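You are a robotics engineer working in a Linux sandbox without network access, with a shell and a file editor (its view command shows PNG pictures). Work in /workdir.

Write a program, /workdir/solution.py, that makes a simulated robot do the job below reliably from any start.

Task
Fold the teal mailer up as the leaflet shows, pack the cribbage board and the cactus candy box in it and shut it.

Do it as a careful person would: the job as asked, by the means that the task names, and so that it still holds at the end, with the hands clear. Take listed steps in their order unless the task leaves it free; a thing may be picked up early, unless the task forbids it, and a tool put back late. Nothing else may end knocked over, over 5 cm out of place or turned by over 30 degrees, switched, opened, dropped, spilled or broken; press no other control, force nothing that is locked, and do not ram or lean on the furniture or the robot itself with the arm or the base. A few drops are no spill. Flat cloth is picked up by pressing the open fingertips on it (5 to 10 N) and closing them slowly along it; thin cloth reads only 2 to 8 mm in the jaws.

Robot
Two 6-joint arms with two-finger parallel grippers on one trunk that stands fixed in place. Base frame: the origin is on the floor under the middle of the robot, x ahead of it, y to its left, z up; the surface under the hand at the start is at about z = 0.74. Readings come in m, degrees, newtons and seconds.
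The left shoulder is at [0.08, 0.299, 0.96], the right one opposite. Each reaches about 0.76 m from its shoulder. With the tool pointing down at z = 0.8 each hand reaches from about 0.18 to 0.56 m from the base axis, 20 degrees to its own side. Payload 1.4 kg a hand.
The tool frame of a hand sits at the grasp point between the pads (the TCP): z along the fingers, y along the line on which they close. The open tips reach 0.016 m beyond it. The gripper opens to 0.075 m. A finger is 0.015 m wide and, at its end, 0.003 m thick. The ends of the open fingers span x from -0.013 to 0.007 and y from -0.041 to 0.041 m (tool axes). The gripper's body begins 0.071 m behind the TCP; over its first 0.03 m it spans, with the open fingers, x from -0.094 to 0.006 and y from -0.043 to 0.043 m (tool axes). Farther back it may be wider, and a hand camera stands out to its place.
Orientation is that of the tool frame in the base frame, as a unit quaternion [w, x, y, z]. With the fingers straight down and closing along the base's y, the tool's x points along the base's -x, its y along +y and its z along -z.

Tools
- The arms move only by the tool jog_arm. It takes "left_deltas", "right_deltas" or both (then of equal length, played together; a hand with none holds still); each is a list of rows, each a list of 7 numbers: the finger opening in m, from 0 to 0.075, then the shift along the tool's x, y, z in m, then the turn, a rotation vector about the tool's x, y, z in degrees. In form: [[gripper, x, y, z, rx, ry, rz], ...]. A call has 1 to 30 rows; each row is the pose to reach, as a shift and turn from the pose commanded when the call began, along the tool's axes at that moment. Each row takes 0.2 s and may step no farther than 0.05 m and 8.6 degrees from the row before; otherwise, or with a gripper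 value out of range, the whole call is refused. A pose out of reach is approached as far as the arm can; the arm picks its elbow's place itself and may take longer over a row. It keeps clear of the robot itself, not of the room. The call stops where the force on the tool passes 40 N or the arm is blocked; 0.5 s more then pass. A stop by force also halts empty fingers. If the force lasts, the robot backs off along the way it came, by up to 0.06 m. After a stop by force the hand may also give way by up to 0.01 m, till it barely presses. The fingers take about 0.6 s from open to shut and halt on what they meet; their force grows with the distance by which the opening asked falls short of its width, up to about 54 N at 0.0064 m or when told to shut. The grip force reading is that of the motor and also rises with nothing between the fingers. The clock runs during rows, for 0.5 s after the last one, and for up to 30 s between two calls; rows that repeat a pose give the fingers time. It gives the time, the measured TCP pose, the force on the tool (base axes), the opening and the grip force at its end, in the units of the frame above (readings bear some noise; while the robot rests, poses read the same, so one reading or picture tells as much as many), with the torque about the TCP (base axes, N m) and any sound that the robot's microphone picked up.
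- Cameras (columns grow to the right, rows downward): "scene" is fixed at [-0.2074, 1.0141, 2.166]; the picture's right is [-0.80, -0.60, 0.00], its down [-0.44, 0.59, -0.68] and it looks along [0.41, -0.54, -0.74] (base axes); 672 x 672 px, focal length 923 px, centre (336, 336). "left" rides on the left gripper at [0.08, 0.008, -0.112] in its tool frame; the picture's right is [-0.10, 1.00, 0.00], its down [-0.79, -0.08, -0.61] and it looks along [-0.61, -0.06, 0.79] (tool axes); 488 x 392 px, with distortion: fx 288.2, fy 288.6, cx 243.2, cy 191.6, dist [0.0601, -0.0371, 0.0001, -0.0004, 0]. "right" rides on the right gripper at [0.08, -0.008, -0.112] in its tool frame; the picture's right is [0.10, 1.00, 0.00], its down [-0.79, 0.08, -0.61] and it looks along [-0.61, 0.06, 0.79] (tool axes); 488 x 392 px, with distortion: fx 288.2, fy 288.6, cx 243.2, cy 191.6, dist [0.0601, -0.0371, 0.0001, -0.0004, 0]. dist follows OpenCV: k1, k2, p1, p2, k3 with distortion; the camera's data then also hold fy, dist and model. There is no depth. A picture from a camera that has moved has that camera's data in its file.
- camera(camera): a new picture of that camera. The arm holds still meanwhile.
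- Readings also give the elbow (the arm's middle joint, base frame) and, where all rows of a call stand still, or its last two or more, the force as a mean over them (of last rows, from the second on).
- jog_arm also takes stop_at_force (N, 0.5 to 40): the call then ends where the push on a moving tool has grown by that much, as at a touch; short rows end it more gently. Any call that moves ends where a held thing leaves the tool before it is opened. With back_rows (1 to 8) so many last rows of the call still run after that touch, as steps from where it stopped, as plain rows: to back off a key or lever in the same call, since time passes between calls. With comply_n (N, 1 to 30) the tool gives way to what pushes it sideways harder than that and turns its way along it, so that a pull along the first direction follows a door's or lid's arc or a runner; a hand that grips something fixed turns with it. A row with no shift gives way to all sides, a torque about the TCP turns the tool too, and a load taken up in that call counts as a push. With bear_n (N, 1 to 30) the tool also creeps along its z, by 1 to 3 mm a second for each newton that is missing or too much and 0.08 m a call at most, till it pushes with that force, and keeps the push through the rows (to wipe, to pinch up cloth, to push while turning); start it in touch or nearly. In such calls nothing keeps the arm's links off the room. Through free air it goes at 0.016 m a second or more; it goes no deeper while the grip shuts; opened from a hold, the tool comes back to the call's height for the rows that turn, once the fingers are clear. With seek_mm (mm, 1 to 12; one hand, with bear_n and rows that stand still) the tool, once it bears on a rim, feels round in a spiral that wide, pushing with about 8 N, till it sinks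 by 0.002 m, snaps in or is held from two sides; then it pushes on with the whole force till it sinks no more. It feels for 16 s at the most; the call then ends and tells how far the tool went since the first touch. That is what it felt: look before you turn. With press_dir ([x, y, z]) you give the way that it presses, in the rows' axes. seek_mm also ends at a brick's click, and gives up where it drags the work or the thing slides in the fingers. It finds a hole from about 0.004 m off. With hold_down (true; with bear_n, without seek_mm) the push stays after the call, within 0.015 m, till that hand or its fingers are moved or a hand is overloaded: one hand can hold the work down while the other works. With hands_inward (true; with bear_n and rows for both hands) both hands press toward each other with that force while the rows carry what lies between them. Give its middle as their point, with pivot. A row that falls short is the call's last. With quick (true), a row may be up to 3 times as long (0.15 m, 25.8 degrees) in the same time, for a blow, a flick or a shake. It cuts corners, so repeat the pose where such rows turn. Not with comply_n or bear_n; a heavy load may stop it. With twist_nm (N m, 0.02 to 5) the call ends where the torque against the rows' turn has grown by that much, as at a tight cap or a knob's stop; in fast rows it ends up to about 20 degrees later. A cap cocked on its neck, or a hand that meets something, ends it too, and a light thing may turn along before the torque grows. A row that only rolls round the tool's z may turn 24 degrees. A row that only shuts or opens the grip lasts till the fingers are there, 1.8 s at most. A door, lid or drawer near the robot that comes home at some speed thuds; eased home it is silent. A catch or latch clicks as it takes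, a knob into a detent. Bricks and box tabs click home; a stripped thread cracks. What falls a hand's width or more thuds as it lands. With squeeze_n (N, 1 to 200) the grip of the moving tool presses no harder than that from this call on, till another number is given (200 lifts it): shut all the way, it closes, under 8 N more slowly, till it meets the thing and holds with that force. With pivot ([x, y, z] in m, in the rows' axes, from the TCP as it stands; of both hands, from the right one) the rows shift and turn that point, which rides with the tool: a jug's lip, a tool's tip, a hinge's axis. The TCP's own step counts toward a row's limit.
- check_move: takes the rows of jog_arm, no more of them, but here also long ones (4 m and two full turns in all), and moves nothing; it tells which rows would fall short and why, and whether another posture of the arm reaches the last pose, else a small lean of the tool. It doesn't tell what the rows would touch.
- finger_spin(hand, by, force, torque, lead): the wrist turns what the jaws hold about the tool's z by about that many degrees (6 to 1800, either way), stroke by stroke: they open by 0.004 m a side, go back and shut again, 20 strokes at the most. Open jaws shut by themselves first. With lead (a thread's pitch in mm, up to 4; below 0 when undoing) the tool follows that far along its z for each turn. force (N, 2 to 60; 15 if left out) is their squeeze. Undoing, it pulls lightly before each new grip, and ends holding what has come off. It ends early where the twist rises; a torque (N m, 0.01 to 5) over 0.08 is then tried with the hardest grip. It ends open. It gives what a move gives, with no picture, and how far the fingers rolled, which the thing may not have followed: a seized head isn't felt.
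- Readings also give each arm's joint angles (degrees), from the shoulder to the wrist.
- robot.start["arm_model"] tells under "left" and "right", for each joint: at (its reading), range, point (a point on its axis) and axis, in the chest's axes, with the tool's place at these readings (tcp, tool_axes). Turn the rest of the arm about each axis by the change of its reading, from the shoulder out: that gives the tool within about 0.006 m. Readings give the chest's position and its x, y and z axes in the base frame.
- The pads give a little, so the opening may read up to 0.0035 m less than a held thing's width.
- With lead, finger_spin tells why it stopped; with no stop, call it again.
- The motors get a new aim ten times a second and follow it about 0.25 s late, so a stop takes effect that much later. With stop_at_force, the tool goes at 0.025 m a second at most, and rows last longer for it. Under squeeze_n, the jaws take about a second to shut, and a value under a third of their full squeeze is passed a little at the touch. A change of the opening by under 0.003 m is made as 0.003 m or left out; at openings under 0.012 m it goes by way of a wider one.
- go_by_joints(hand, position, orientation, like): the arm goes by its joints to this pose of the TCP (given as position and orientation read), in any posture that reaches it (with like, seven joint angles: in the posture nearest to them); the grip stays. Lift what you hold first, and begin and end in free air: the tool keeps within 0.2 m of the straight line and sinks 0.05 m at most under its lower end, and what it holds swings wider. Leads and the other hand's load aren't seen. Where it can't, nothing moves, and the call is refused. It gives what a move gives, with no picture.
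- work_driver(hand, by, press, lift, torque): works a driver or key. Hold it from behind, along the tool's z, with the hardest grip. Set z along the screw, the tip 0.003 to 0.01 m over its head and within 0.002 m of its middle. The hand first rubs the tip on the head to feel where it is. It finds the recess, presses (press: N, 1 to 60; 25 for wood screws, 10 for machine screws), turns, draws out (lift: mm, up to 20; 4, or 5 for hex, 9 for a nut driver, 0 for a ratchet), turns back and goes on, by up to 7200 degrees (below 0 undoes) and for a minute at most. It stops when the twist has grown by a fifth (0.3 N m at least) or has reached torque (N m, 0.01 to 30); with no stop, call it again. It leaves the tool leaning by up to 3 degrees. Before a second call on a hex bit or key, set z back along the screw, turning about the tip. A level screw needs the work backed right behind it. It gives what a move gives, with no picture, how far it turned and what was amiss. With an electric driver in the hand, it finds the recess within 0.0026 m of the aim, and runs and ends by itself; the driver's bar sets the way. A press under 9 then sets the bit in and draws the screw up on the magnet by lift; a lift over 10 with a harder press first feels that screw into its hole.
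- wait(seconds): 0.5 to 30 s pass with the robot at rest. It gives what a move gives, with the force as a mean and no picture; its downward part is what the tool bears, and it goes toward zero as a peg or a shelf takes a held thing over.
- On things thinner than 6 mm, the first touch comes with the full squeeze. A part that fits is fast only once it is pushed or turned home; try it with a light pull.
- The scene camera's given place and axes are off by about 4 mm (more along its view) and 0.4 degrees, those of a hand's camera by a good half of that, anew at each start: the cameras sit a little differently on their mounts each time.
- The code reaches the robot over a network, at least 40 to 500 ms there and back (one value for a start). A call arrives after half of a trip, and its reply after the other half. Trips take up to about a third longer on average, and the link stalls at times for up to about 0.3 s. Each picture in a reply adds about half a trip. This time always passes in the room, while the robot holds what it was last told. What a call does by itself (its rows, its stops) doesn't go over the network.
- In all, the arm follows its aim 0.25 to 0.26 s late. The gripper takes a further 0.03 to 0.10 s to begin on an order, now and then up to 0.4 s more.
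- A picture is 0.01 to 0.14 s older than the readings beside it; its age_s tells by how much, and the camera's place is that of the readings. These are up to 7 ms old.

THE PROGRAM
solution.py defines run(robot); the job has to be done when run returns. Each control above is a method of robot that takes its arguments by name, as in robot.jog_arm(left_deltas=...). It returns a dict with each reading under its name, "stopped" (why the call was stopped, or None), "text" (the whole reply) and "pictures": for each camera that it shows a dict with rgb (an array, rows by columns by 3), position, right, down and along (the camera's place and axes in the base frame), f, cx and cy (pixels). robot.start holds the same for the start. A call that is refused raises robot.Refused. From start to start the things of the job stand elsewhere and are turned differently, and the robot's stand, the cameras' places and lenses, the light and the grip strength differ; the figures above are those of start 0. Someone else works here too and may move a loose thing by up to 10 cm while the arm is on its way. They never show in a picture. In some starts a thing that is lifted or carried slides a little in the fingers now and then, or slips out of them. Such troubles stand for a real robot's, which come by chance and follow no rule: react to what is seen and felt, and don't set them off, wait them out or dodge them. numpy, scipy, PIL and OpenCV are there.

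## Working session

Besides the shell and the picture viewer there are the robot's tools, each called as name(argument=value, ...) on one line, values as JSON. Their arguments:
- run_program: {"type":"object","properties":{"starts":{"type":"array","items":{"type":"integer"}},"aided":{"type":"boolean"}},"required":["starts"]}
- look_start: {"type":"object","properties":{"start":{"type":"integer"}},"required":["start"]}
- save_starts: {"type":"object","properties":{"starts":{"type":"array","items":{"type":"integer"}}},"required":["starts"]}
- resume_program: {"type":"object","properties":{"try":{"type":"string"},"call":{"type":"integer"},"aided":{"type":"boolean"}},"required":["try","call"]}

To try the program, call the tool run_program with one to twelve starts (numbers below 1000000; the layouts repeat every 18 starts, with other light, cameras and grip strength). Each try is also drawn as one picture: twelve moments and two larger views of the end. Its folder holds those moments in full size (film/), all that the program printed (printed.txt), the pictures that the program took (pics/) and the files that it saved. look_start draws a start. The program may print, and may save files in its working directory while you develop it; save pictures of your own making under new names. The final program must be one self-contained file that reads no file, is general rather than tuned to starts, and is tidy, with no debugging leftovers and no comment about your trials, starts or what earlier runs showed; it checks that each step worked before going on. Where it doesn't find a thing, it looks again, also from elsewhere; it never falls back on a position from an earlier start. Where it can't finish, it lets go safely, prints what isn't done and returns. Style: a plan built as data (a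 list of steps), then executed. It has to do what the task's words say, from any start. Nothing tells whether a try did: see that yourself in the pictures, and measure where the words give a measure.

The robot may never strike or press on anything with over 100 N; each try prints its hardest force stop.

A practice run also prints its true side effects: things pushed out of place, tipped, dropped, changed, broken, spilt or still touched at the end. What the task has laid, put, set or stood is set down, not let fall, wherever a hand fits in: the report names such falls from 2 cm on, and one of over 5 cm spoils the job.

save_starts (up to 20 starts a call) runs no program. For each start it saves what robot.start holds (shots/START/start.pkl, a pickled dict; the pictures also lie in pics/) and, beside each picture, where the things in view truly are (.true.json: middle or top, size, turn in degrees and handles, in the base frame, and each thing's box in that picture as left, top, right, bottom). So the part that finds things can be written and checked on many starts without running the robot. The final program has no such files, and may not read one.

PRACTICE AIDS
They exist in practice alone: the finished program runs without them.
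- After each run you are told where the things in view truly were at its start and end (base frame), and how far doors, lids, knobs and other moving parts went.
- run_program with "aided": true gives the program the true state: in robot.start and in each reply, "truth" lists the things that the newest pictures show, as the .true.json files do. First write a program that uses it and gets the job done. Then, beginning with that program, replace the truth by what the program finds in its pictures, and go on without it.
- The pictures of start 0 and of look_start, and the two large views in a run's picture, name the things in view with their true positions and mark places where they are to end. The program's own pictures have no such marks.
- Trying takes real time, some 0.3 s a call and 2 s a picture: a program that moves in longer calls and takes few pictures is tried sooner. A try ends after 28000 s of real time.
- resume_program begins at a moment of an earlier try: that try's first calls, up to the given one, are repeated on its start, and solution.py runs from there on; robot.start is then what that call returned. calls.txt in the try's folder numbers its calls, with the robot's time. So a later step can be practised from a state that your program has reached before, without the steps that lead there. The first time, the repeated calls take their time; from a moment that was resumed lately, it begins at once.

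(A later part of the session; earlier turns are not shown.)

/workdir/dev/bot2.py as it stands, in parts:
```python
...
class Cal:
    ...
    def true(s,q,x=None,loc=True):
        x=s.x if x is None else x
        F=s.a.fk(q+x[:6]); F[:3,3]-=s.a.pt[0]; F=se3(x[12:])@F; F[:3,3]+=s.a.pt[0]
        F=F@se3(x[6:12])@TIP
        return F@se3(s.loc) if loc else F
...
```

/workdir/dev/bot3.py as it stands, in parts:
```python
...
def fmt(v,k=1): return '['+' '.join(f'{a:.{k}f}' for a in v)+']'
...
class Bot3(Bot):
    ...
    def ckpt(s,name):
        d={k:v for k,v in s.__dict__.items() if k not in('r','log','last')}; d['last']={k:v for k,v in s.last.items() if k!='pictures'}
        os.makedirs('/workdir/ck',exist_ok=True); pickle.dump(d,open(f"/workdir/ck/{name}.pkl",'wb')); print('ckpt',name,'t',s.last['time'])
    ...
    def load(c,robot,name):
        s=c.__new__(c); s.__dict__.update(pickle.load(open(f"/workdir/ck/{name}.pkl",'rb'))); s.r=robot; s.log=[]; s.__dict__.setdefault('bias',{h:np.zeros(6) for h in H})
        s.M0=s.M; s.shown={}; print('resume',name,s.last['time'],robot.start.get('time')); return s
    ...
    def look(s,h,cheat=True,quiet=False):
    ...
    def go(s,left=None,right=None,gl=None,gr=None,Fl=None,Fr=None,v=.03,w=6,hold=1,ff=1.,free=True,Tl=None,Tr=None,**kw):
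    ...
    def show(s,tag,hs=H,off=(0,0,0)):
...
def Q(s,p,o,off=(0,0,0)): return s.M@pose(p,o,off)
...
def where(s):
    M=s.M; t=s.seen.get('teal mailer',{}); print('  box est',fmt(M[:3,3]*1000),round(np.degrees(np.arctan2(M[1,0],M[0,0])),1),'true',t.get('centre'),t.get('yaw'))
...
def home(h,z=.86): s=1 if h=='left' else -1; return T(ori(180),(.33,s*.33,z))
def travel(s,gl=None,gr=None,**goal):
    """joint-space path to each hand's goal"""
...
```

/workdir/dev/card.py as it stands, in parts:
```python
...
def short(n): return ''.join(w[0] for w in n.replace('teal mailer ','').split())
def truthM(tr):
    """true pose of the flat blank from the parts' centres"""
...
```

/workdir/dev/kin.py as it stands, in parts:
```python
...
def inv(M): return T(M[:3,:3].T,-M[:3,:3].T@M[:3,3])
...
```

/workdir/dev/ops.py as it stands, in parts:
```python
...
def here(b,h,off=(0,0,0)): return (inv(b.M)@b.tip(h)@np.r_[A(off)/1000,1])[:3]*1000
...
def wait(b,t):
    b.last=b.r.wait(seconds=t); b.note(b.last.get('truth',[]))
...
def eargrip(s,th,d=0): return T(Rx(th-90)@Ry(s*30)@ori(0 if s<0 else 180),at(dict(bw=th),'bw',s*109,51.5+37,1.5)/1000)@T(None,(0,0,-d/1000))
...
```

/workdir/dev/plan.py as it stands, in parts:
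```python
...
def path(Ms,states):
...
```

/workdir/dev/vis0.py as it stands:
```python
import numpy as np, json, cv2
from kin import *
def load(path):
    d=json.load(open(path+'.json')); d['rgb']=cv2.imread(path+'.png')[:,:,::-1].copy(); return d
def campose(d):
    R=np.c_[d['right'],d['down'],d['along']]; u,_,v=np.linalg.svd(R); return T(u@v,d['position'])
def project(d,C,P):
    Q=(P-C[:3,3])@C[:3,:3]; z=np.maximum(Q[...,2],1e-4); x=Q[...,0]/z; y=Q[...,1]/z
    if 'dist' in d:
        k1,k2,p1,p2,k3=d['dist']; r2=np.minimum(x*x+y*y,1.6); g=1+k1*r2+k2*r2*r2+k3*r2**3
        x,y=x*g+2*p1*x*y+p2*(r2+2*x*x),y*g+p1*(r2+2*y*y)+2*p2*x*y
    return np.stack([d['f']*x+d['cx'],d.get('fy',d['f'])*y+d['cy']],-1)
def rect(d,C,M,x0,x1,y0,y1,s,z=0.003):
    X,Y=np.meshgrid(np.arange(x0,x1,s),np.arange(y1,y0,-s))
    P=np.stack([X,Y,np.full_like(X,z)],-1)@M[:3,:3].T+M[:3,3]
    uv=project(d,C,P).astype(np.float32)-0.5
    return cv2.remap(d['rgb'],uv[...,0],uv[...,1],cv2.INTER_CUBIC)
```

View /workdir/pics/m.png

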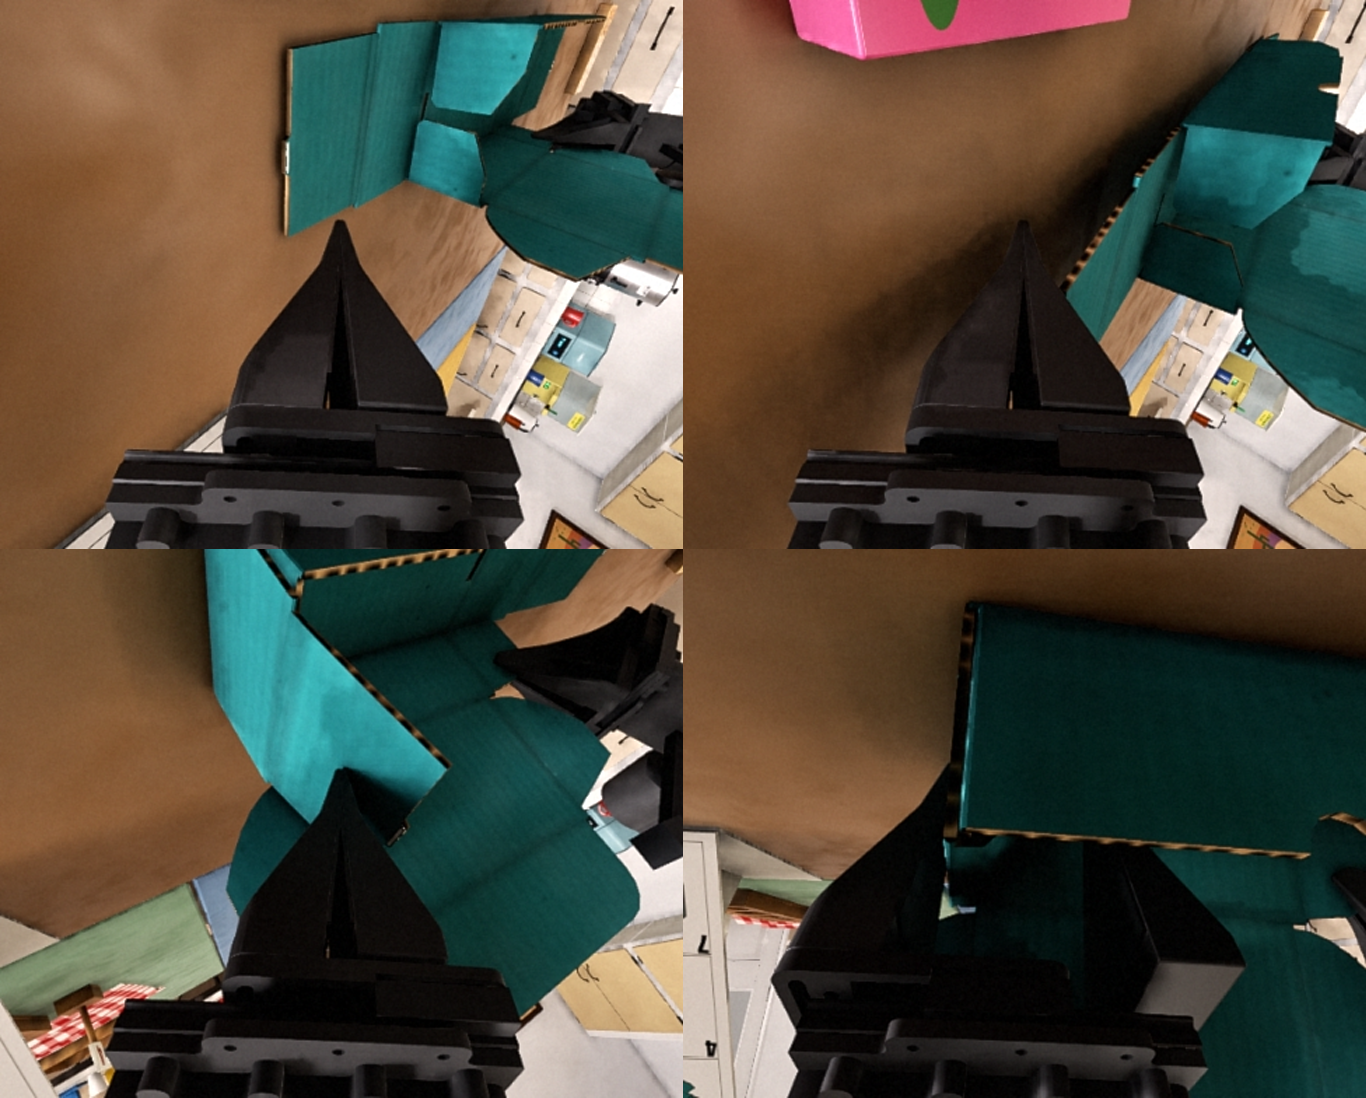

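```bash
cd /workdir; cat > solution.py <<'E'
import sys; sys.path.insert(0,'/workdir/dev')
from ops import *
@guarded
def run(robot):
    b=Bot3.load(robot,'m'); Q=b.Q
    b.look(R); b.where(); o=(300,10,-10)
    b.travel(right=Q((81,0,95),o)); b.look(R); b.where()
    b.go(right=Q((81,0,68),o),v=.006,free=False); b.show('top',[R]); b.cam(R)
    for F in (10,20,30): b.go(Fr=(0,0,-F),hold=2); b.show(f'F{F}',[R]); print(b.ang['rwt'],b.ang['riw'],b.ang['row'])
    b.cam(R)
    b.go(right=Q((81,0,100),o),Fr=(0,0,0)); b.show('off',[R])
    b.go(gl=.03,hold=2); b.go(left=b.des[L]@T(None,(0,0,-.07))); b.show('free'); b.ckpt('n')
    b.travel(left=Q((-40,-10,75),(180,-35,-15))); b.look(L); b.where()
    b.go(left=Q((20,-10,50),(180,-40,-15))); b.look(L); b.where()
E
```

```text
(no output)
```

resume_program(try="063_start11", call=209, aided=true)

```text
start 11: the program ran to its end; ended at 392 s after 8 calls; force stops 0; side effects: prize box left back ear is still touched; prize box flap is still touched; prize box right dust is still touched; picture: runs/065_start11/film.png
truly, at the start (base frame, m): teal mailer middle [0.408, 0.015, 0.741], turned -99.0 degrees; cribbage board middle [0.529, 0.264, 0.748], turned 51.0 degrees; teal mailer inside top [0.412, 0.014, 0.743], turned -99.0 degrees; cactus candy box middle [0.23, -0.163, 0.749], turned 91.0 degrees; teal mailer right front ear middle [0.31, -0.079, 0.741], turned to -0.0 degrees (shut 90.0, open 0.0); teal mailer right outer wall middle [0.389, -0.104, 0.741], turned to -0.0 degrees (shut 90.0, open 0.0); teal mailer right wall top middle [0.383, -0.138, 0.741], turned to -0.0 degrees (shut 90.0, open 0.0); teal mailer right inner wall middle [0.378, -0.172, 0.741], turned to -0.0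 degrees (shut 90.0, open 0.0); teal mailer front wall middle [0.326, 0.028, 0.741], turned to 0.0 degrees (shut 90.0, open 0.0); teal mailer right back ear middle [0.471, -0.104, 0.741], turned to 0.0 degrees (shut 90.0, open 0.0); teal mailer back wall middle [0.49, 0.001, 0.741], turned to -0.0 degrees (shut 90.0, open 0.0); teal mailer left front ear middle [0.344, 0.134, 0.741], turned to -0.0 degrees (shut 90.0, open 0.0); teal mailer right lid wing middle [0.554, -0.11, 0.741], turned to 0.0 degrees (shut 90.0, open 0.0); teal mailer left outer wall middle [0.427, 0.133, 0.741], turned to -0.0 degrees (shut 90.0, open 0.0); teal mailer lid middle [0.57, -0.011, 0.741], turned to -0.0 degrees (shut 90.0, open 0.0); teal mailer left back ear middle [0.505, 0.108, 0.741], turned to 0.0 degrees (shut 90.0, open 0.0)
truly, at the end (base frame, m): teal mailer middle [0.358, 0.047, 0.742], turned -81.0 degrees; cribbage board middle [0.336, 0.454, 0.748], turned -1.0 degrees; teal mailer inside top [0.362, 0.048, 0.743], turned -81.0 degrees; cactus candy box middle [0.23, -0.163, 0.749], turned 91.0 degrees; teal mailer left back ear middle [0.395, 0.162, 0.772], turned to -7.7 degrees (shut 90.0, open 0.0); teal mailer right front ear middle [0.339, -0.042, 0.774], turned to 89.4 degrees (shut 90.0, open 0.0); teal mailer right wall top middle [0.371, -0.037, 0.806], turned to 69.7 degrees (shut 90.0, open 0.0); teal mailer right inner wall middle [0.371, -0.032, 0.776], turned to 107.2 degrees (shut 90.0, open 0.0); teal mailer right outer wall middle [0.372, -0.04, 0.773], turned to 89.7 degrees (shut 90.0, open 0.0); teal mailer left lid wing middle [0.393, 0.154, 0.854], turned to 1.1 degrees (shut 90.0, open 0.0); teal mailer left outer wall middle [0.34, 0.166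, 0.742], turned to 0.6 degrees (shut 90.0, open 0.0); teal mailer front wall middle [0.304, 0.039, 0.773], turned to 83.9 degrees (shut 90.0, open 0.0); teal mailer left wall top middle [0.334, 0.2, 0.742], turned to 1.2 degrees (shut 90.0, open 0.0); teal mailer left inner wall middle [0.329, 0.234, 0.744], turned to 0.9 degrees (shut 90.0, open 0.0); teal mailer right lid wing middle [0.425, -0.044, 0.854], turned to -1.4 degrees (shut 90.0, open 0.0); teal mailer left front ear middle [0.287, 0.145, 0.771], turned to -1.0 degrees (shut 90.0, open 0.0)
truly, parts that move: teal mailer right front ear turns from 90 (shut) to 0 (open) degrees: -0 at the start, -0 to 89.5 on the way, 89.4 at the end; teal mailer right outer wall turns from 90 (shut) to 0 (open) degrees: -0 at the start, -0 to 89.9 on the way, 89.7 at the end; teal mailer right wall top turns from 90 (shut) to 0 (open) degrees: -0 at the start, -0 to 70.8 on the way, 69.7 at the end; teal mailer right inner wall turns from 90 (shut) to 0 (open) degrees: -0 at the start, -0 to 109.2 on the way, 107.2 at the end; teal mailer front wall turns from 90 (shut) to 0 (open) degrees: 0 at the start, 0 to 83.9 on the way, 83.9 at the end; teal mailer right back ear turns from 90 (shut) to 0 (open) degrees: 0 at the start, 0 to 0 on the way, 0 at the end; teal mailer back wall turns from 90 (shut) to 0 (open) degrees: -0 at the start, -0 to 91 on the way, 91 at the end; teal mailer left front ear turns from 90 (shut) to 0 (open) degrees: -0 at the start, -1 to -0 on the way, -1 at the end
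resume m 380.2 380.3
  look27 r 68/242 chi29 [4.7 -7.8 -1.3] 
  box est [343.3 53.5 740.1] -91.3 true [0.344, 0.055, 0.741] -90.0
  look28 r 46/241 chi4 [0.0 0.0 0.0] BAD
  box est [343.3 53.5 740.1] -91.3 true [0.358, 0.048, 0.742] -82.0
   warn rarm=7(tf)
top |r[79.5 0.8 70.2] e[-1.5 0.8 2.2] F[1 -1 -0] |M[4 20 2] 10 t0 fw=84 lbe=-8 rfe=90 riw=107 row=90 rwt=70
F10 |r[84.7 -6.6 52.8] e[3.7 -6.6 -15.2] F[-1 0 3] |M[4 20 1] 10 t0 
69.7 107.3 89.8
F20 |r[84.7 -9.8 43.2] e[3.7 -9.8 -24.8] F[-4 1 7] |M[4 20 1] 10 t0 
69.9 107.1 89.7
   ! {'the right forearm leant on something, up to 13 N': '', 'stopped in row 6 (right hand)': 'the arm was blocked; the commanded pose is now the measured one'}
STOP |l[-109.3 53.3 38.1] e[-2.2 2.6 -0.6] F[-1 0 0] g2.2/53 |r[78.0 -4.8 40.0] e[-3.0 -4.8 -28.0] F[-0 0 1] |M[4 19 2] 10 t0 
ABORT
```

```bash
cd /workdir; cat > solution.py <<'E'
import sys; sys.path.insert(0,'/workdir/dev')
from ops import *
@guarded
def run(robot):
    b=Bot3.load(robot,'m'); Q=b.Q
    b.look(R); b.where(); o=(0,0,-20)
    b.go(right=Q((76,0,95),o)); b.look(R); b.where()
    b.go(right=Q((77,0,69),o),v=.006,free=False); b.show('top',[R]); b.cam(R)
    for F in (10,20,30): b.go(Fr=(0,0,-F),hold=2); b.show(f'F{F}',[R]); print(b.ang['rwt'],b.ang['riw'],b.ang['row'])
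    b.cam(R)
    b.go(right=Q((81,0,100),o),Fr=(0,0,0)); b.show('off',[R])
    b.go(gl=.03,hold=2); b.go(left=b.des[L]@T(None,(0,0,-.07))); b.show('free'); b.travel(right=home(R,.9)); b.ckpt('n')
    b.travel(left=Q((-40,-10,85),(180,-35,-20))); b.look(L); b.where()
    b.go(left=Q((20,-10,50),(180,-40,-20))); b.look(L); b.where()
E
```

```text
(no output)
```

resume_program(try="063_start11", call=209, aided=true)

```text
start 11: the program ran to its end; ended at 410 s after 18 calls; force stops 0; side effects: prize box left front ear is still touched; prize box lid is still touched; picture: runs/066_start11/film.png
truly, at the start (base frame, m): teal mailer middle [0.408, 0.015, 0.741], turned -99.0 degrees; cribbage board middle [0.529, 0.264, 0.748], turned 51.0 degrees; teal mailer inside top [0.412, 0.014, 0.743], turned -99.0 degrees; cactus candy box middle [0.23, -0.163, 0.749], turned 91.0 degrees; teal mailer right front ear middle [0.31, -0.079, 0.741], turned to -0.0 degrees (shut 90.0, open 0.0); teal mailer right outer wall middle [0.389, -0.104, 0.741], turned to -0.0 degrees (shut 90.0, open 0.0); teal mailer right wall top middle [0.383, -0.138, 0.741], turned to -0.0 degrees (shut 90.0, open 0.0); teal mailer right inner wall middle [0.378, -0.172, 0.741], turned to -0.0 degrees (shut 90.0, open 0.0); teal mailer front wall middle [0.326, 0.028, 0.741], turned to 0.0 degrees (shut 90.0, open 0.0); teal mailer right back ear middle [0.471, -0.104, 0.741], turned to 0.0 degrees (shut 90.0, open 0.0); teal mailer back wall middle [0.49, 0.001, 0.741], turned to -0.0 degrees (shut 90.0, open 0.0); teal mailer left front ear middle [0.344, 0.134, 0.741], turned to -0.0 degrees (shut 90.0, open 0.0); teal mailer right lid wing middle [0.554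, -0.11, 0.741], turned to 0.0 degrees (shut 90.0, open 0.0); teal mailer left outer wall middle [0.427, 0.133, 0.741], turned to -0.0 degrees (shut 90.0, open 0.0); teal mailer lid middle [0.57, -0.011, 0.741], turned to -0.0 degrees (shut 90.0, open 0.0); teal mailer left back ear middle [0.505, 0.108, 0.741], turned to 0.0 degrees (shut 90.0, open 0.0)
truly, at the end (base frame, m): teal mailer middle [0.258, -0.015, 0.753], turned -72.0 degrees; teal mailer inside top [0.262, -0.014, 0.755], turned -72.0 degrees; cactus candy box middle [0.229, -0.165, 0.749], turned 91.0 degrees; teal mailer back wall middle [0.299, -0.002, 0.795], turned to 91.3 degrees (shut 90.0, open 0.0); teal mailer left back ear middle [0.265, 0.1, 0.794], turned to 1.4 degrees (shut 90.0, open 0.0); teal mailer lid middle [0.277, -0.009, 0.873], turned to 3.2 degrees (shut 90.0, open 0.0); teal mailer left lid wing middle [0.246, 0.086, 0.873], turned to 1.3 degrees (shut 90.0, open 0.0); teal mailer left outer wall middle [0.221, 0.099, 0.753], turned to 0.3 degrees (shut 90.0, open 0.0); teal mailer left wall top middle [0.21, 0.132, 0.754], turned to 0.9 degrees (shut 90.0, open 0.0); teal mailer front wall middle [0.202, -0.033, 0.771], turned to 86.1 degrees (shut 90.0, open 0.0); teal mailer right outer wall middle [0.279, -0.101, 0.784], turned to 89.7 degrees (shut 90.0, open 0.0); teal mailer right wall top middle [0.271, -0.101, 0.816], turned to 69.9 degrees (shut 90.0, open 0.0); teal mailer right lid wing middle [0.309, -0.104, 0.873], turned to -1.3 degrees (shut 90.0, open 0.0); teal mailer left inner wall middle [0.199, 0.164, 0.755], turned to 0.9 degrees (shut 90.0, open 0.0); teal mailer tuck flap middle [0.255, -0.016, 0.947], turned to 0.2 degrees (shut 90.0, open 0.0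); mailer leaflet middle [0.589, -0.425, 0.873], turned -90.0 degrees
truly, parts that move: teal mailer right front ear turns from 90 (shut) to 0 (open) degrees: -0 at the start, -0 to 89.5 on the way, 89.4 at the end; teal mailer right outer wall turns from 90 (shut) to 0 (open) degrees: -0 at the start, -0 to 89.8 on the way, 89.7 at the end; teal mailer right wall top turns from 90 (shut) to 0 (open) degrees: -0 at the start, -0 to 71.3 on the way, 69.9 at the end; teal mailer right inner wall turns from 90 (shut) to 0 (open) degrees: -0 at the start, -0 to 107.6 on the way, 106.2 at the end; teal mailer front wall turns from 90 (shut) to 0 (open) degrees: 0 at the start, 0 to 86.2 on the way, 86.1 at the end; teal mailer right back ear turns from 90 (shut) to 0 (open) degrees: 0 at the start, 0 to 0 on the way, 0 at the end; teal mailer back wall turns from 90 (shut) to 0 (open) degrees: -0 at the start, -0 to 91.3 on the way, 91.3 at the end; teal mailer left front ear turns from 90 (shut) to 0 (open) degrees: -0 at the start, -1 to 3 on the way, 2.2 at the end
resume m 380.2 380.3
  look27 r 68/242 chi28 [4.7 -7.6 -1.2] 
  box est [343.2 53.5 740.0] -91.3 true [0.344, 0.055, 0.741] -90.0
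  look28 r 70/247 chi3 [0.5 0.1 0.7] 
  box est [343.3 53.7 740.0] -91.3 true [0.344, 0.055, 0.741] -90.0
top |r[78.9 -1.0 68.3] e[1.9 -1.0 -0.7] F[-0 1 1] |M[-4 5 1] 1 t0 fw=84 rfe=90 riw=107 row=90 rwt=70
F10 |r[79.1 -2.1 65.6] e[2.1 -2.1 -3.4] F[-1 -1 12] |M[-4 5 1] 1 t0 
70.7 106.5 89.7
F20 |r[80.3 -3.6 63.8] e[3.3 -3.6 -5.2] F[-1 -0 22] |M[-4 5 1] 1 t0 
71.1 106.0 89.7
F30 |r[83.6 -5.5 58.4] e[6.6 -5.5 -10.6] F[-1 0 28] |M[-4 5 1] 1 t0 
71.3 105.8 89.7
off |r[81.2 -1.4 96.2] e[0.2 -1.4 -3.8] F[1 0 0] lbe=2
free |l[-148.3 51.6 92.5] e[-6.6 2.8 -6.9] F[1 0 -1] g30.2/0 |r[81.0 -1.3 96.5] e[-0.0 -1.3 -3.5] F[-1 0 -0] 
ckpt n t 400.2
  look29 l 0/0 chi0 [0.0 0.0 0.0] BAD
  box est [343.3 53.7 740.0] -91.3 true [0.273, 0.012, 0.748] -57.0
  look30 l 0/0 chi0 [0.0 0.0 0.0] BAD
  box est [343.3 53.7 740.0] -91.3 true [0.258, -0.015, 0.753] -72.0
```

```bash
cd /workdir
cat > solution.py <<'E'
import sys; sys.path.insert(0,'/workdir/dev')
from ops import *
@guarded
def run(robot):
    b=Bot3.load(robot,'k2'); Q=b.Q
    def pr(t): b.show(t,[R]); a=b.ang; print('     ',a['row'],a['rwt'],a['riw'],'sum',round(a['row']+a['rwt']+a['riw'],1),a['rfe'],a.get('rbe'))
    b.go(gr=.009,hold=2); pr('g9')
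    b.go(gr=0,hold=4); pr('g0')
    b.go(Fr=(0,0,-15),hold=3); pr('down')
    b.go(Fr=(0,0,0),hold=1); b.go(gr=.02,hold=3); pr('open')
    p=here(b,R); p[2]=9
    b.go(right=Q(p,(270,0,-25)),v=.005,hold=2); pr('low')
    b.go(gr=0,hold=5); pr('g0')
    b.go(right=Q(p,(270,-5,-25)),hold=2); pr('lean-')
    b.go(right=Q(p,(270,5,-25)),hold=2); pr('lean+')
    b.go(right=Q(p,(270,0,-25)),hold=2); b.go(gr=.025,hold=3); pr('open')
E
```

```text
(no output)
```

resume_program(try="061_start11", call=198, aided=true)

```text
start 11: the program ran to its end; ended at 368 s after 3 calls; force stops 0; side effects: prize box left back ear is still touched; prize box right side is still touched; prize box right inner is still touched; picture: runs/067_start11/film.png
truly, at the start (base frame, m): teal mailer middle [0.408, 0.015, 0.741], turned -99.0 degrees; cribbage board middle [0.529, 0.264, 0.748], turned 51.0 degrees; teal mailer inside top [0.412, 0.014, 0.743], turned -99.0 degrees; cactus candy box middle [0.23, -0.163, 0.749], turned 91.0 degrees; teal mailer right front ear middle [0.31, -0.079, 0.741], turned to -0.0 degrees (shut 90.0, open 0.0); teal mailer right outer wall middle [0.389, -0.104, 0.741], turned to -0.0 degrees (shut 90.0, open 0.0); teal mailer right wall top middle [0.383, -0.138, 0.741], turned to -0.0 degrees (shut 90.0, open 0.0); teal mailer right inner wall middle [0.378, -0.172, 0.741], turned to -0.0 degrees (shut 90.0, open 0.0); teal mailer front wall middle [0.326, 0.028, 0.741], turned to 0.0 degrees (shut 90.0, open 0.0); teal mailer right back ear middle [0.471, -0.104, 0.741], turned to 0.0 degrees (shut 90.0, open 0.0); teal mailer back wall middle [0.49, 0.001, 0.741], turned to -0.0 degrees (shut 90.0, open 0.0);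 teal mailer left front ear middle [0.344, 0.134, 0.741], turned to -0.0 degrees (shut 90.0, open 0.0); teal mailer right lid wing middle [0.554, -0.11, 0.741], turned to 0.0 degrees (shut 90.0, open 0.0); teal mailer left outer wall middle [0.427, 0.133, 0.741], turned to -0.0 degrees (shut 90.0, open 0.0); teal mailer lid middle [0.57, -0.011, 0.741], turned to -0.0 degrees (shut 90.0, open 0.0); teal mailer left back ear middle [0.505, 0.108, 0.741], turned to 0.0 degrees (shut 90.0, open 0.0)
truly, at the end (base frame, m): teal mailer middle [0.345, 0.054, 0.742], turned -90.0 degrees; cactus candy box middle [0.23, -0.163, 0.749], turned 91.0 degrees; teal mailer right front ear middle [0.313, -0.031, 0.774], turned to 89.5 degrees (shut 90.0, open 0.0); teal mailer left back ear middle [0.395, 0.162, 0.771], turned to 1.1 degrees (shut 90.0, open 0.0); teal mailer right outer wall middle [0.345, -0.034, 0.773], turned to 90.0 degrees (shut 90.0, open 0.0); teal mailer right inner wall middle [0.345, -0.028, 0.776], turned to 109.7 degrees (shut 90.0, open 0.0); teal mailer right wall top middle [0.345, -0.031, 0.806], turned to 70.4 degrees (shut 90.0, open 0.0); teal mailer left lid wing middle [0.395, 0.154, 0.854], turned to 1.1 degrees (shut 90.0, open 0.0); teal mailer left outer wall middle [0.345, 0.174, 0.742], turned to 0.6 degrees (shut 90.0, open 0.0); teal mailer left wall top middle [0.345, 0.209, 0.742], turned to 1.2 degrees (shut 90.0, open 0.0); teal mailer front wall middle [0.29, 0.054, 0.773], turned to 83.9 degrees (shut 90.0, open 0.0); teal mailer left inner wall middle [0.345, 0.243, 0.744], turned to 0.9 degrees (shut 90.0, open 0.0); teal mailer left front ear middle [0.29, 0.162, 0.771], turned to -1.0 degrees (shut 90.0, open 0.0); teal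 mailer right lid wing middle [0.396, -0.046, 0.855], turned to -1.5 degrees (shut 90.0, open 0.0); teal mailer back wall middle [0.396, 0.054, 0.773], turned to 91.0 degrees (shut 90.0, open 0.0); teal mailer lid middle [0.396, 0.054, 0.855], turned to -1.4 degrees (shut 90.0, open 0.0)
truly, parts that move: teal mailer right front ear turns from 90 (shut) to 0 (open) degrees: -0 at the start, -0 to 89.5 on the way, 89.5 at the end; teal mailer right outer wall turns from 90 (shut) to 0 (open) degrees: -0 at the start, -0 to 90 on the way, 90 at the end; teal mailer right wall top turns from 90 (shut) to 0 (open) degrees: -0 at the start, -0 to 70.4 on the way, 70.4 at the end; teal mailer right inner wall turns from 90 (shut) to 0 (open) degrees: -0 at the start, -0 to 109.7 on the way, 109.7 at the end; teal mailer front wall turns from 90 (shut) to 0 (open) degrees: 0 at the start, 0 to 83.9 on the way, 83.9 at the end; teal mailer right back ear turns from 90 (shut) to 0 (open) degrees: 0 at the start, 0 to 0 on the way, 0 at the end; teal mailer back wall turns from 90 (shut) to 0 (open) degrees: -0 at the start, -0 to 91 on the way, 91 at the end; teal mailer left front ear turns from 90 (shut) to 0 (open) degrees: -0 at the start, -1 to -0 on the way, -1 at the end
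resume k2 363.6 363.7
g9 |r[83.3 -5.6 18.7] e[-0.7 -2.6 -1.3] F[-1 -0 -0] g9.2/5 |M[-3 6 2] 1 t0 bw=91 fw=84 rfe=90 riw=110 row=90 rwt=70
      89.9 69.4 109.2 sum 268.5 89.5 89.5
g0 |r[83.4 -5.7 18.7] e[-0.6 -2.7 -1.3] F[-1 -0 0] g8.4/53 |M[-3 6 2] 1 t0 
      89.9 69.4 109.2 sum 268.5 89.5 89.5
   ! {'right hand out of reach, approached as far as the arm can': "row 2 (row 2: the arm would meet the robot's body; short by 0.004 m and 1.0 degrees)"}
STOP |l[-111.1 57.7 37.5] e[-2.3 2.8 -1.1] F[1 0 2] g2.2/53 |r[83.9 -5.8 18.1] e[-0.1 -2.8 -1.9] F[-2 -0 1] g8.4/53 |M[-3 6 2] 1 t0 
ABORT
```

```bash
cd /workdir; grep -n "400\.[0-9] s" runs/066_start11/calls.txt; cat > solution.py <<'E'
import sys; sys.path.insert(0,'/workdir/dev')
from ops import *
@guarded
def run(robot):
    b=Bot3.load(robot,'n'); Q=b.Q
    b.go(left=Q((-215,20,90),(0,-30,0))); b.travel(left=Q((-235,-20,60),(270,0,0))); b.go(left=Q((-232,22,8),(270,0,15))); b.cam(L)
    b.go(left=Q((-235,-20,100),(270,0,0)))
    b.travel(right=Q((30,-10,130),(225,0,-25))); b.go(right=Q((35,10,20),(225,-12,-25))); b.cam(R); b.show('in')
    b.go(right=Q((35,10,20),(225,-25,-25))); b.cam(R); b.show('in')
E
```

```text
222:222 400.2 s jog_arm
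```

resume_program(try="066_start11", call=222, aided=true)

```text
start 11: the program ran to its end; ended at 416 s after 10 calls; force stops 0; side effects: none; picture: runs/068_start11/film.png
truly, at the start (base frame, m): teal mailer middle [0.408, 0.015, 0.741], turned -99.0 degrees; cribbage board middle [0.529, 0.264, 0.748], turned 51.0 degrees; teal mailer inside top [0.412, 0.014, 0.743], turned -99.0 degrees; cactus candy box middle [0.23, -0.163, 0.749], turned 91.0 degrees; teal mailer right front ear middle [0.31, -0.079, 0.741], turned to -0.0 degrees (shut 90.0, open 0.0); teal mailer right outer wall middle [0.389, -0.104, 0.741], turned to -0.0 degrees (shut 90.0, open 0.0); teal mailer right wall top middle [0.383, -0.138, 0.741], turned to -0.0 degrees (shut 90.0, open 0.0); teal mailer right inner wall middle [0.378, -0.172, 0.741], turned to -0.0 degrees (shut 90.0, open 0.0); teal mailer front wall middle [0.326, 0.028, 0.741], turned to 0.0 degrees (shut 90.0, open 0.0); teal mailer right back ear middle [0.471, -0.104, 0.741], turned to 0.0 degrees (shut 90.0, open 0.0); teal mailer back wall middle [0.49, 0.001, 0.741], turned to -0.0 degrees (shut 90.0, open 0.0); teal mailer left front ear middle [0.344, 0.134, 0.741], turned to -0.0 degrees (shut 90.0, open 0.0); teal mailer right lid wing middle [0.554, -0.11, 0.741], turned to 0.0 degrees (shut 90.0, open 0.0); teal mailer left outer wall middle [0.427, 0.133, 0.741], turned to -0.0 degrees (shut 90.0, open 0.0); teal mailer lid middle [0.57, -0.011, 0.741], turned to -0.0 degrees (shut 90.0, open 0.0); teal mailer left back ear middle [0.505, 0.108, 0.741], turned to 0.0 degrees (shut 90.0, open 0.0)
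truly, at the end (base frame, m): teal mailer middle [0.345, 0.054, 0.741], turned -89.0 degrees; teal mailer inside top [0.349, 0.054, 0.743], turned -89.0 degrees; cactus candy box middle [0.23, -0.163, 0.749], turned 91.0 degrees; teal mailer right inner wall middle [0.346, -0.026, 0.776], turned to 106.7 degrees (shut 90.0, open 0.0); teal mailer right outer wall middle [0.347, -0.035, 0.773], turned to 89.7 degrees (shut 90.0, open 0.0); teal mailer front wall middle [0.29, 0.053, 0.773], turned to 83.9 degrees (shut 90.0, open 0.0); teal mailer right front ear middle [0.314, -0.032, 0.774], turned to 89.4 degrees (shut 90.0, open 0.0); teal mailer back wall middle [0.396, 0.055, 0.773], turned to 90.5 degrees (shut 90.0, open 0.0); teal mailer right wall top middle [0.347, -0.031, 0.806], turned to 69.9 degrees (shut 90.0, open 0.0); teal mailer lid middle [0.397, 0.055, 0.854], turned to -1.2 degrees (shut 90.0, open 0.0); teal mailer left inner wall middle [0.342, 0.243, 0.742], turned to 0.1 degrees (shut 90.0, open 0.0); teal mailer right lid wing middle [0.399, -0.045, 0.854], turned to -1.3 degrees (shut 90.0, open 0.0); teal mailer left wall top middle [0.343, 0.209, 0.742], turned to 0.0 degrees (shut 90.0, open 0.0); teal mailer left lid wing middle [0.395, 0.155, 0.854], turned to 1.1 degrees (shut 90.0, open 0.0); teal mailer left front ear middle [0.288, 0.161, 0.771], turned to -1.0 degrees (shut 90.0, open 0.0); teal mailer left back ear middle [0.394, 0.162, 0.772], turned to 1.4 degrees (shut 90.0, open 0.0)
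truly, parts that move: teal mailer right front ear turns from 90 (shut) to 0 (open) degrees: -0 at the start, -0 to 89.5 on the way, 89.4 at the end; teal mailer right outer wall turns from 90 (shut) to 0 (open) degrees: -0 at the start, -0 to 89.8 on the way, 89.7 at the end; teal mailer right wall top turns from 90 (shut) to 0 (open) degrees: -0 at the start, -0 to 71.3 on the way, 69.9 at the end; teal mailer right inner wall turns from 90 (shut) to 0 (open) degrees: -0 at the start, -0 to 107.6 on the way, 106.7 at the end; teal mailer front wall turns from 90 (shut) to 0 (open) degrees: 0 at the start, 0 to 83.9 on the way, 83.9 at the end; teal mailer right back ear turns from 90 (shut) to 0 (open) degrees: 0 at the start, 0 to 0 on the way, 0 at the end; teal mailer back wall turns from 90 (shut) to 0 (open) degrees: -0 at the start, -0 to 90.7 on the way, 90.5 at the end; teal mailer left front ear turns from 90 (shut) to 0 (open) degrees: -0 at the start, -1 to -0 on the way, -1 at the end
resume n 400.2 400.2
   warn rarm=7(tf)
in |l[-233.2 -6.5 91.8] e[1.8 13.5 -8.2] F[-0 1 1] g30.2/0 |r[36.1 8.0 23.7] e[1.1 -2.0 3.7] F[1 -0 0] bw=91 fw=84 rfe=89 riw=107 row=90 rwt=70
   warn rarm=11(tf)
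in |l[-233.2 -6.6 91.8] e[1.8 13.4 -8.2] F[0 1 0] g30.2/0 |r[35.3 10.0 20.3] e[0.3 0.0 0.3] F[2 0 0] |M[-0 2 1] 2 t0
```

```bash
cd /workdir; ls runs/068_start11/pics; python3 - <<'E'
import cv2,numpy as np,glob
f=sorted(glob.glob('runs/068_start11/pics/*.png'))[-3:]
a=[cv2.resize(cv2.imread(n),None,fx=1.4,fy=1.4,interpolation=cv2.INTER_CUBIC) for n in f]
a=[(255*(x/255.)**.6).astype('uint8') for x in a]
cv2.imwrite('pics/m.png',np.hstack(a))
E
```

```text
274_left.json
274_left.png
278_right.json
278_right.png
280_right.json
280_right.png
```

View /workdir/pics/m.png

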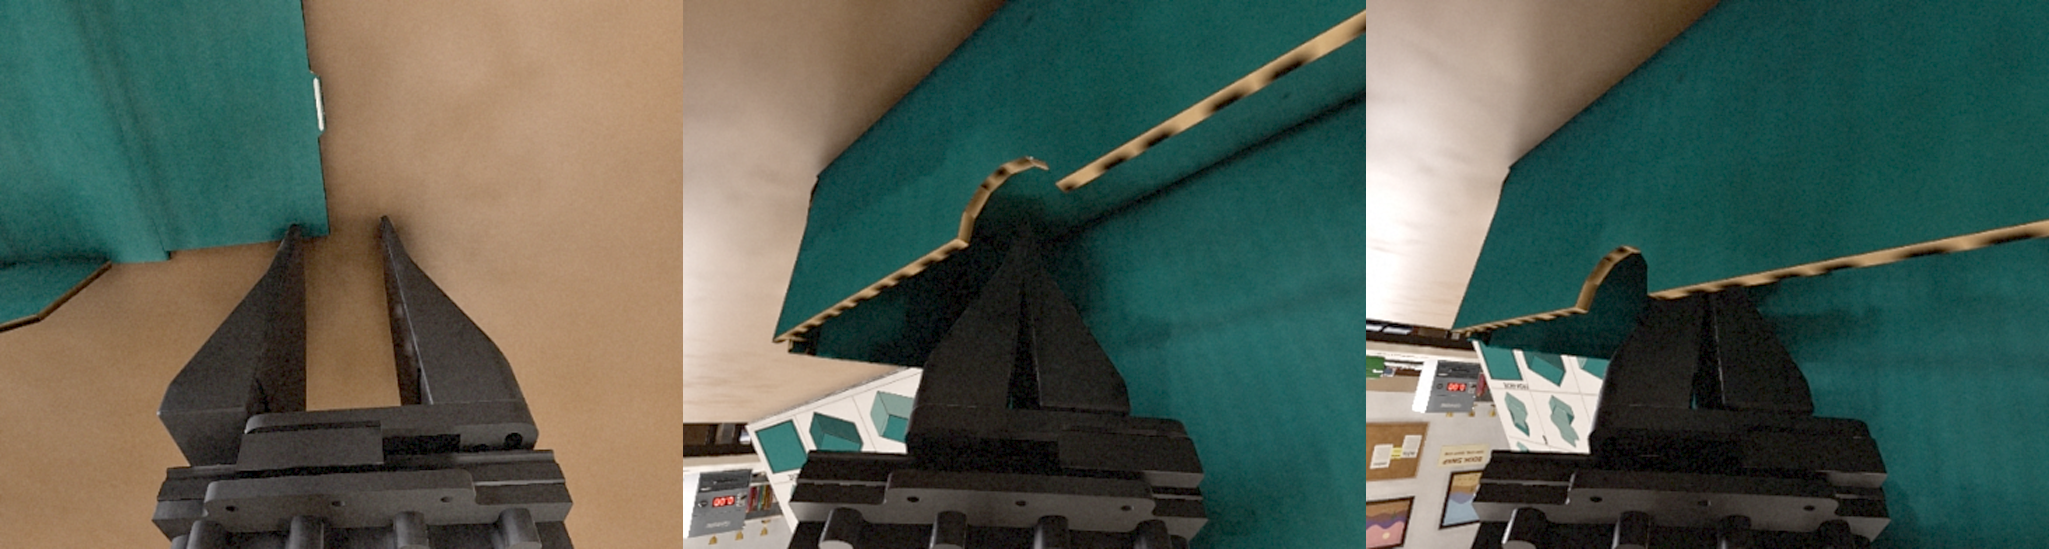

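```bash
cd /workdir; python3 - <<'E'
import cv2,numpy as np
a=cv2.imread('runs/068_start11/pics/274_left.png')[35:110,200:255]
a=cv2.resize(a,None,fx=9,fy=9,interpolation=cv2.INTER_CUBIC)
b=cv2.imread('runs/061_start11/pics/217_right.png')[90:140,185:222]
b=cv2.resize(b,(495,675),interpolation=cv2.INTER_CUBIC)
c=cv2.imread('runs/061_start11/pics/226_right.png')[175:225,268:305]
c=cv2.resize(c,(495,675),interpolation=cv2.INTER_CUBIC); c=(255*(c/255.)**.5).astype('uint8')
cv2.imwrite('pics/m.png',np.hstack([a,b,c]))
E
```

```text
(no output)
```

View /workdir/pics/m.png

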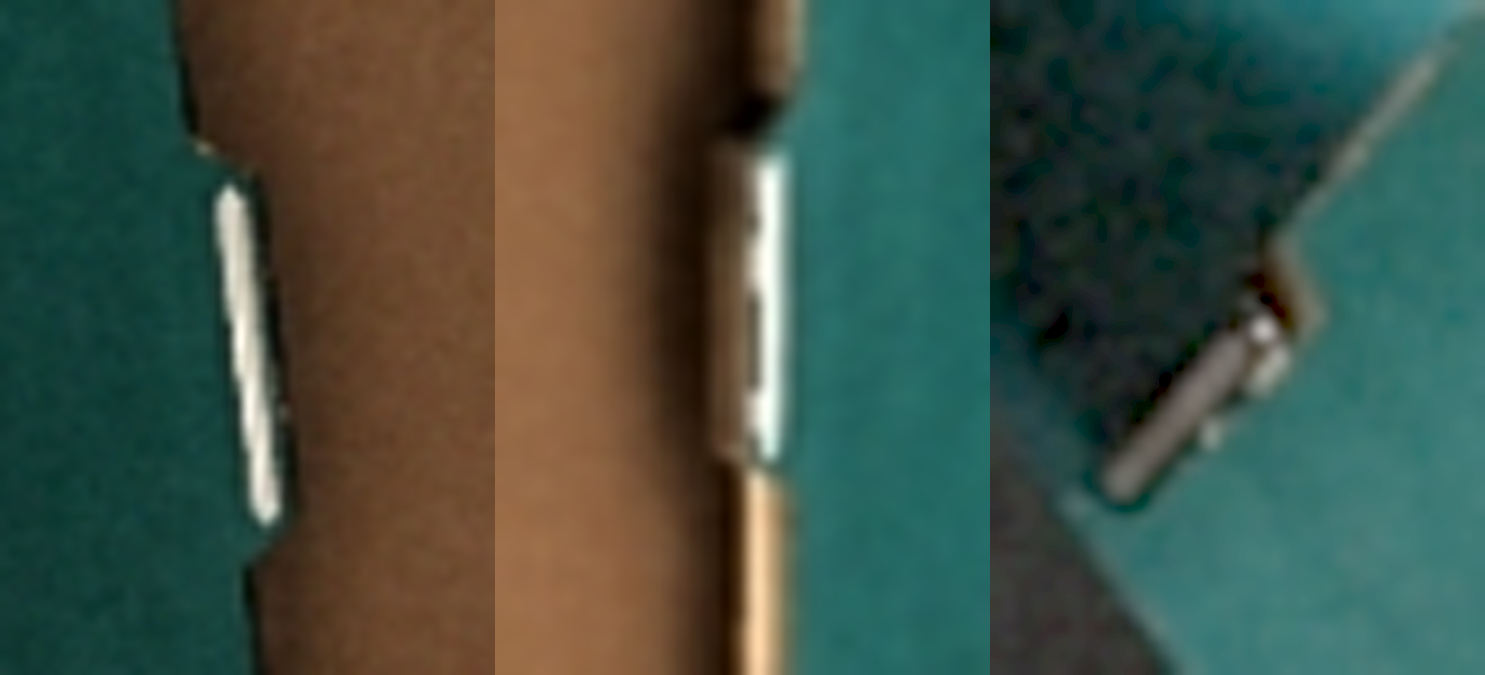

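```bash
cd /workdir/dev; python3 - <<'E'
import json,glob,numpy as np
from card import *
from collections import defaultdict
D=defaultdict(list)
for s in range(18):
    tr={}
    for f in glob.glob(f'../shots/{s}/pics/*.true.json'):
        for t in json.load(open(f))['things']: tr[t['name']]=t
    if 'teal mailer' not in tr: continue
    M=truthM(list(tr.values())); Mi=inv(M)
    for n,t in tr.items():
        if 'pivot' in t:
            k=short(n); p=(Mi@[*t['pivot'],1])[:3]*1000; c=(Mi@[*t['centre'],1])[:3]*1000
            if k[0] in 'lr' and len(k)==3: sg=1 if k[0]=='r' else -1; k=k[1:]; p[0]*=sg; c[0]*=sg
            D[k].append(np.r_[p,c])
for k,v in D.items(): v=np.array(v); print(k,len(v),v.mean(0).round(2),v.std(0).round(2))
E
```

```text
fe 28 [ 84.96 -83.72   1.   107.57 -81.53   1.  ] [0.28 0.3  0.   0.29 0.32 0.  ]
ow 30 [8.8300e+01 6.0000e-02 1.0000e+00 1.1994e+02 1.0000e-01 1.0000e+00] [0.32 0.28 0.   0.28 0.22 0.  ]
wt 26 [1.5133e+02 2.0000e-02 1.0400e+00 1.5486e+02 1.0000e-02 1.0400e+00] [0.3  0.32 0.19 0.25 0.32 0.19]
iw 26 [1.5812e+02 7.0000e-02 1.0400e+00 1.8881e+02 6.0000e-02 1.0400e+00] [0.32 0.29 0.19 0.28 0.26 0.19]
fw 14 [-1.000e-02 -5.141e+01  1.000e+00 -4.000e-02 -8.270e+01  1.000e+00] [0.31 0.35 0.   0.34 0.3  0.  ]
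be 28 [ 84.86  83.71   1.   107.58  81.53   1.  ] [0.28 0.32 0.   0.33 0.28 0.  ]
bw 16 [-2.000e-01  5.160e+01  1.000e+00  2.000e-02  8.336e+01  1.000e+00] [0.2  0.19 0.   0.25 0.32 0.  ]
lw 16 [ 77.05 162.78   1.   100.07 164.24   1.  ] [0.29 0.28 0.   0.28 0.33 0.  ]
l 10 [-4.0000e-02  1.1460e+02  1.0000e+00  1.3000e-01  1.6457e+02  1.0000e+00] [0.34 0.27 0.   0.19 0.3  0.  ]
tf 6 [-3.8000e-01  2.1396e+02  1.0000e+00 -1.0000e-01  2.4200e+02  1.0000e+00] [0.17 0.29 0.   0.14 0.28 0.  ]
```

```bash
cd /workdir; cat > solution.py <<'E'
import sys; sys.path.insert(0,'/workdir/dev')
from ops import *
@guarded
def run(robot):
    b=Bot3.load(robot,'k2'); Q=b.Q
    def pr(t):
        a=b.ang; print(t,fmt(here(b,R)),b.last['right_finger_gap'],b.last['right_finger_force'],'|',a['row'],a['rwt'],a['riw'],'sum',round(a['row']+a['rwt']+a['riw'],1),a['rfe'],a.get('rbe'),a['fw'],a['bw'])
    D=T(None,(.03,0,0)); b.go(left=D@b.des[L],right=D@b.des[R],v=.01); b.w.x[48]+=.03; pr('moved')
    for z in (45,30,18,10):
        b.go(gr=.02,hold=3); b.go(right=Q((84,-3,z),(270,0,-32)),v=.01,hold=1); pr(f'z{z}')
        b.go(gr=0,hold=5); pr('  shut')
    b.go(left=b.M@eargrip(-1,84),w=2,hold=2); pr('bw84')
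    b.go(left=b.M@eargrip(-1,91),w=2,hold=2); pr('bw91')
    for l in (-6,6,0): b.go(right=Q((84,-3,10),(270,l,-32)),w=2,hold=2); pr(f'lean{l}')
    b.go(gr=.02,hold=3); pr('open'); wait(b,5); pr('later')
E
```

```text
(no output)
```

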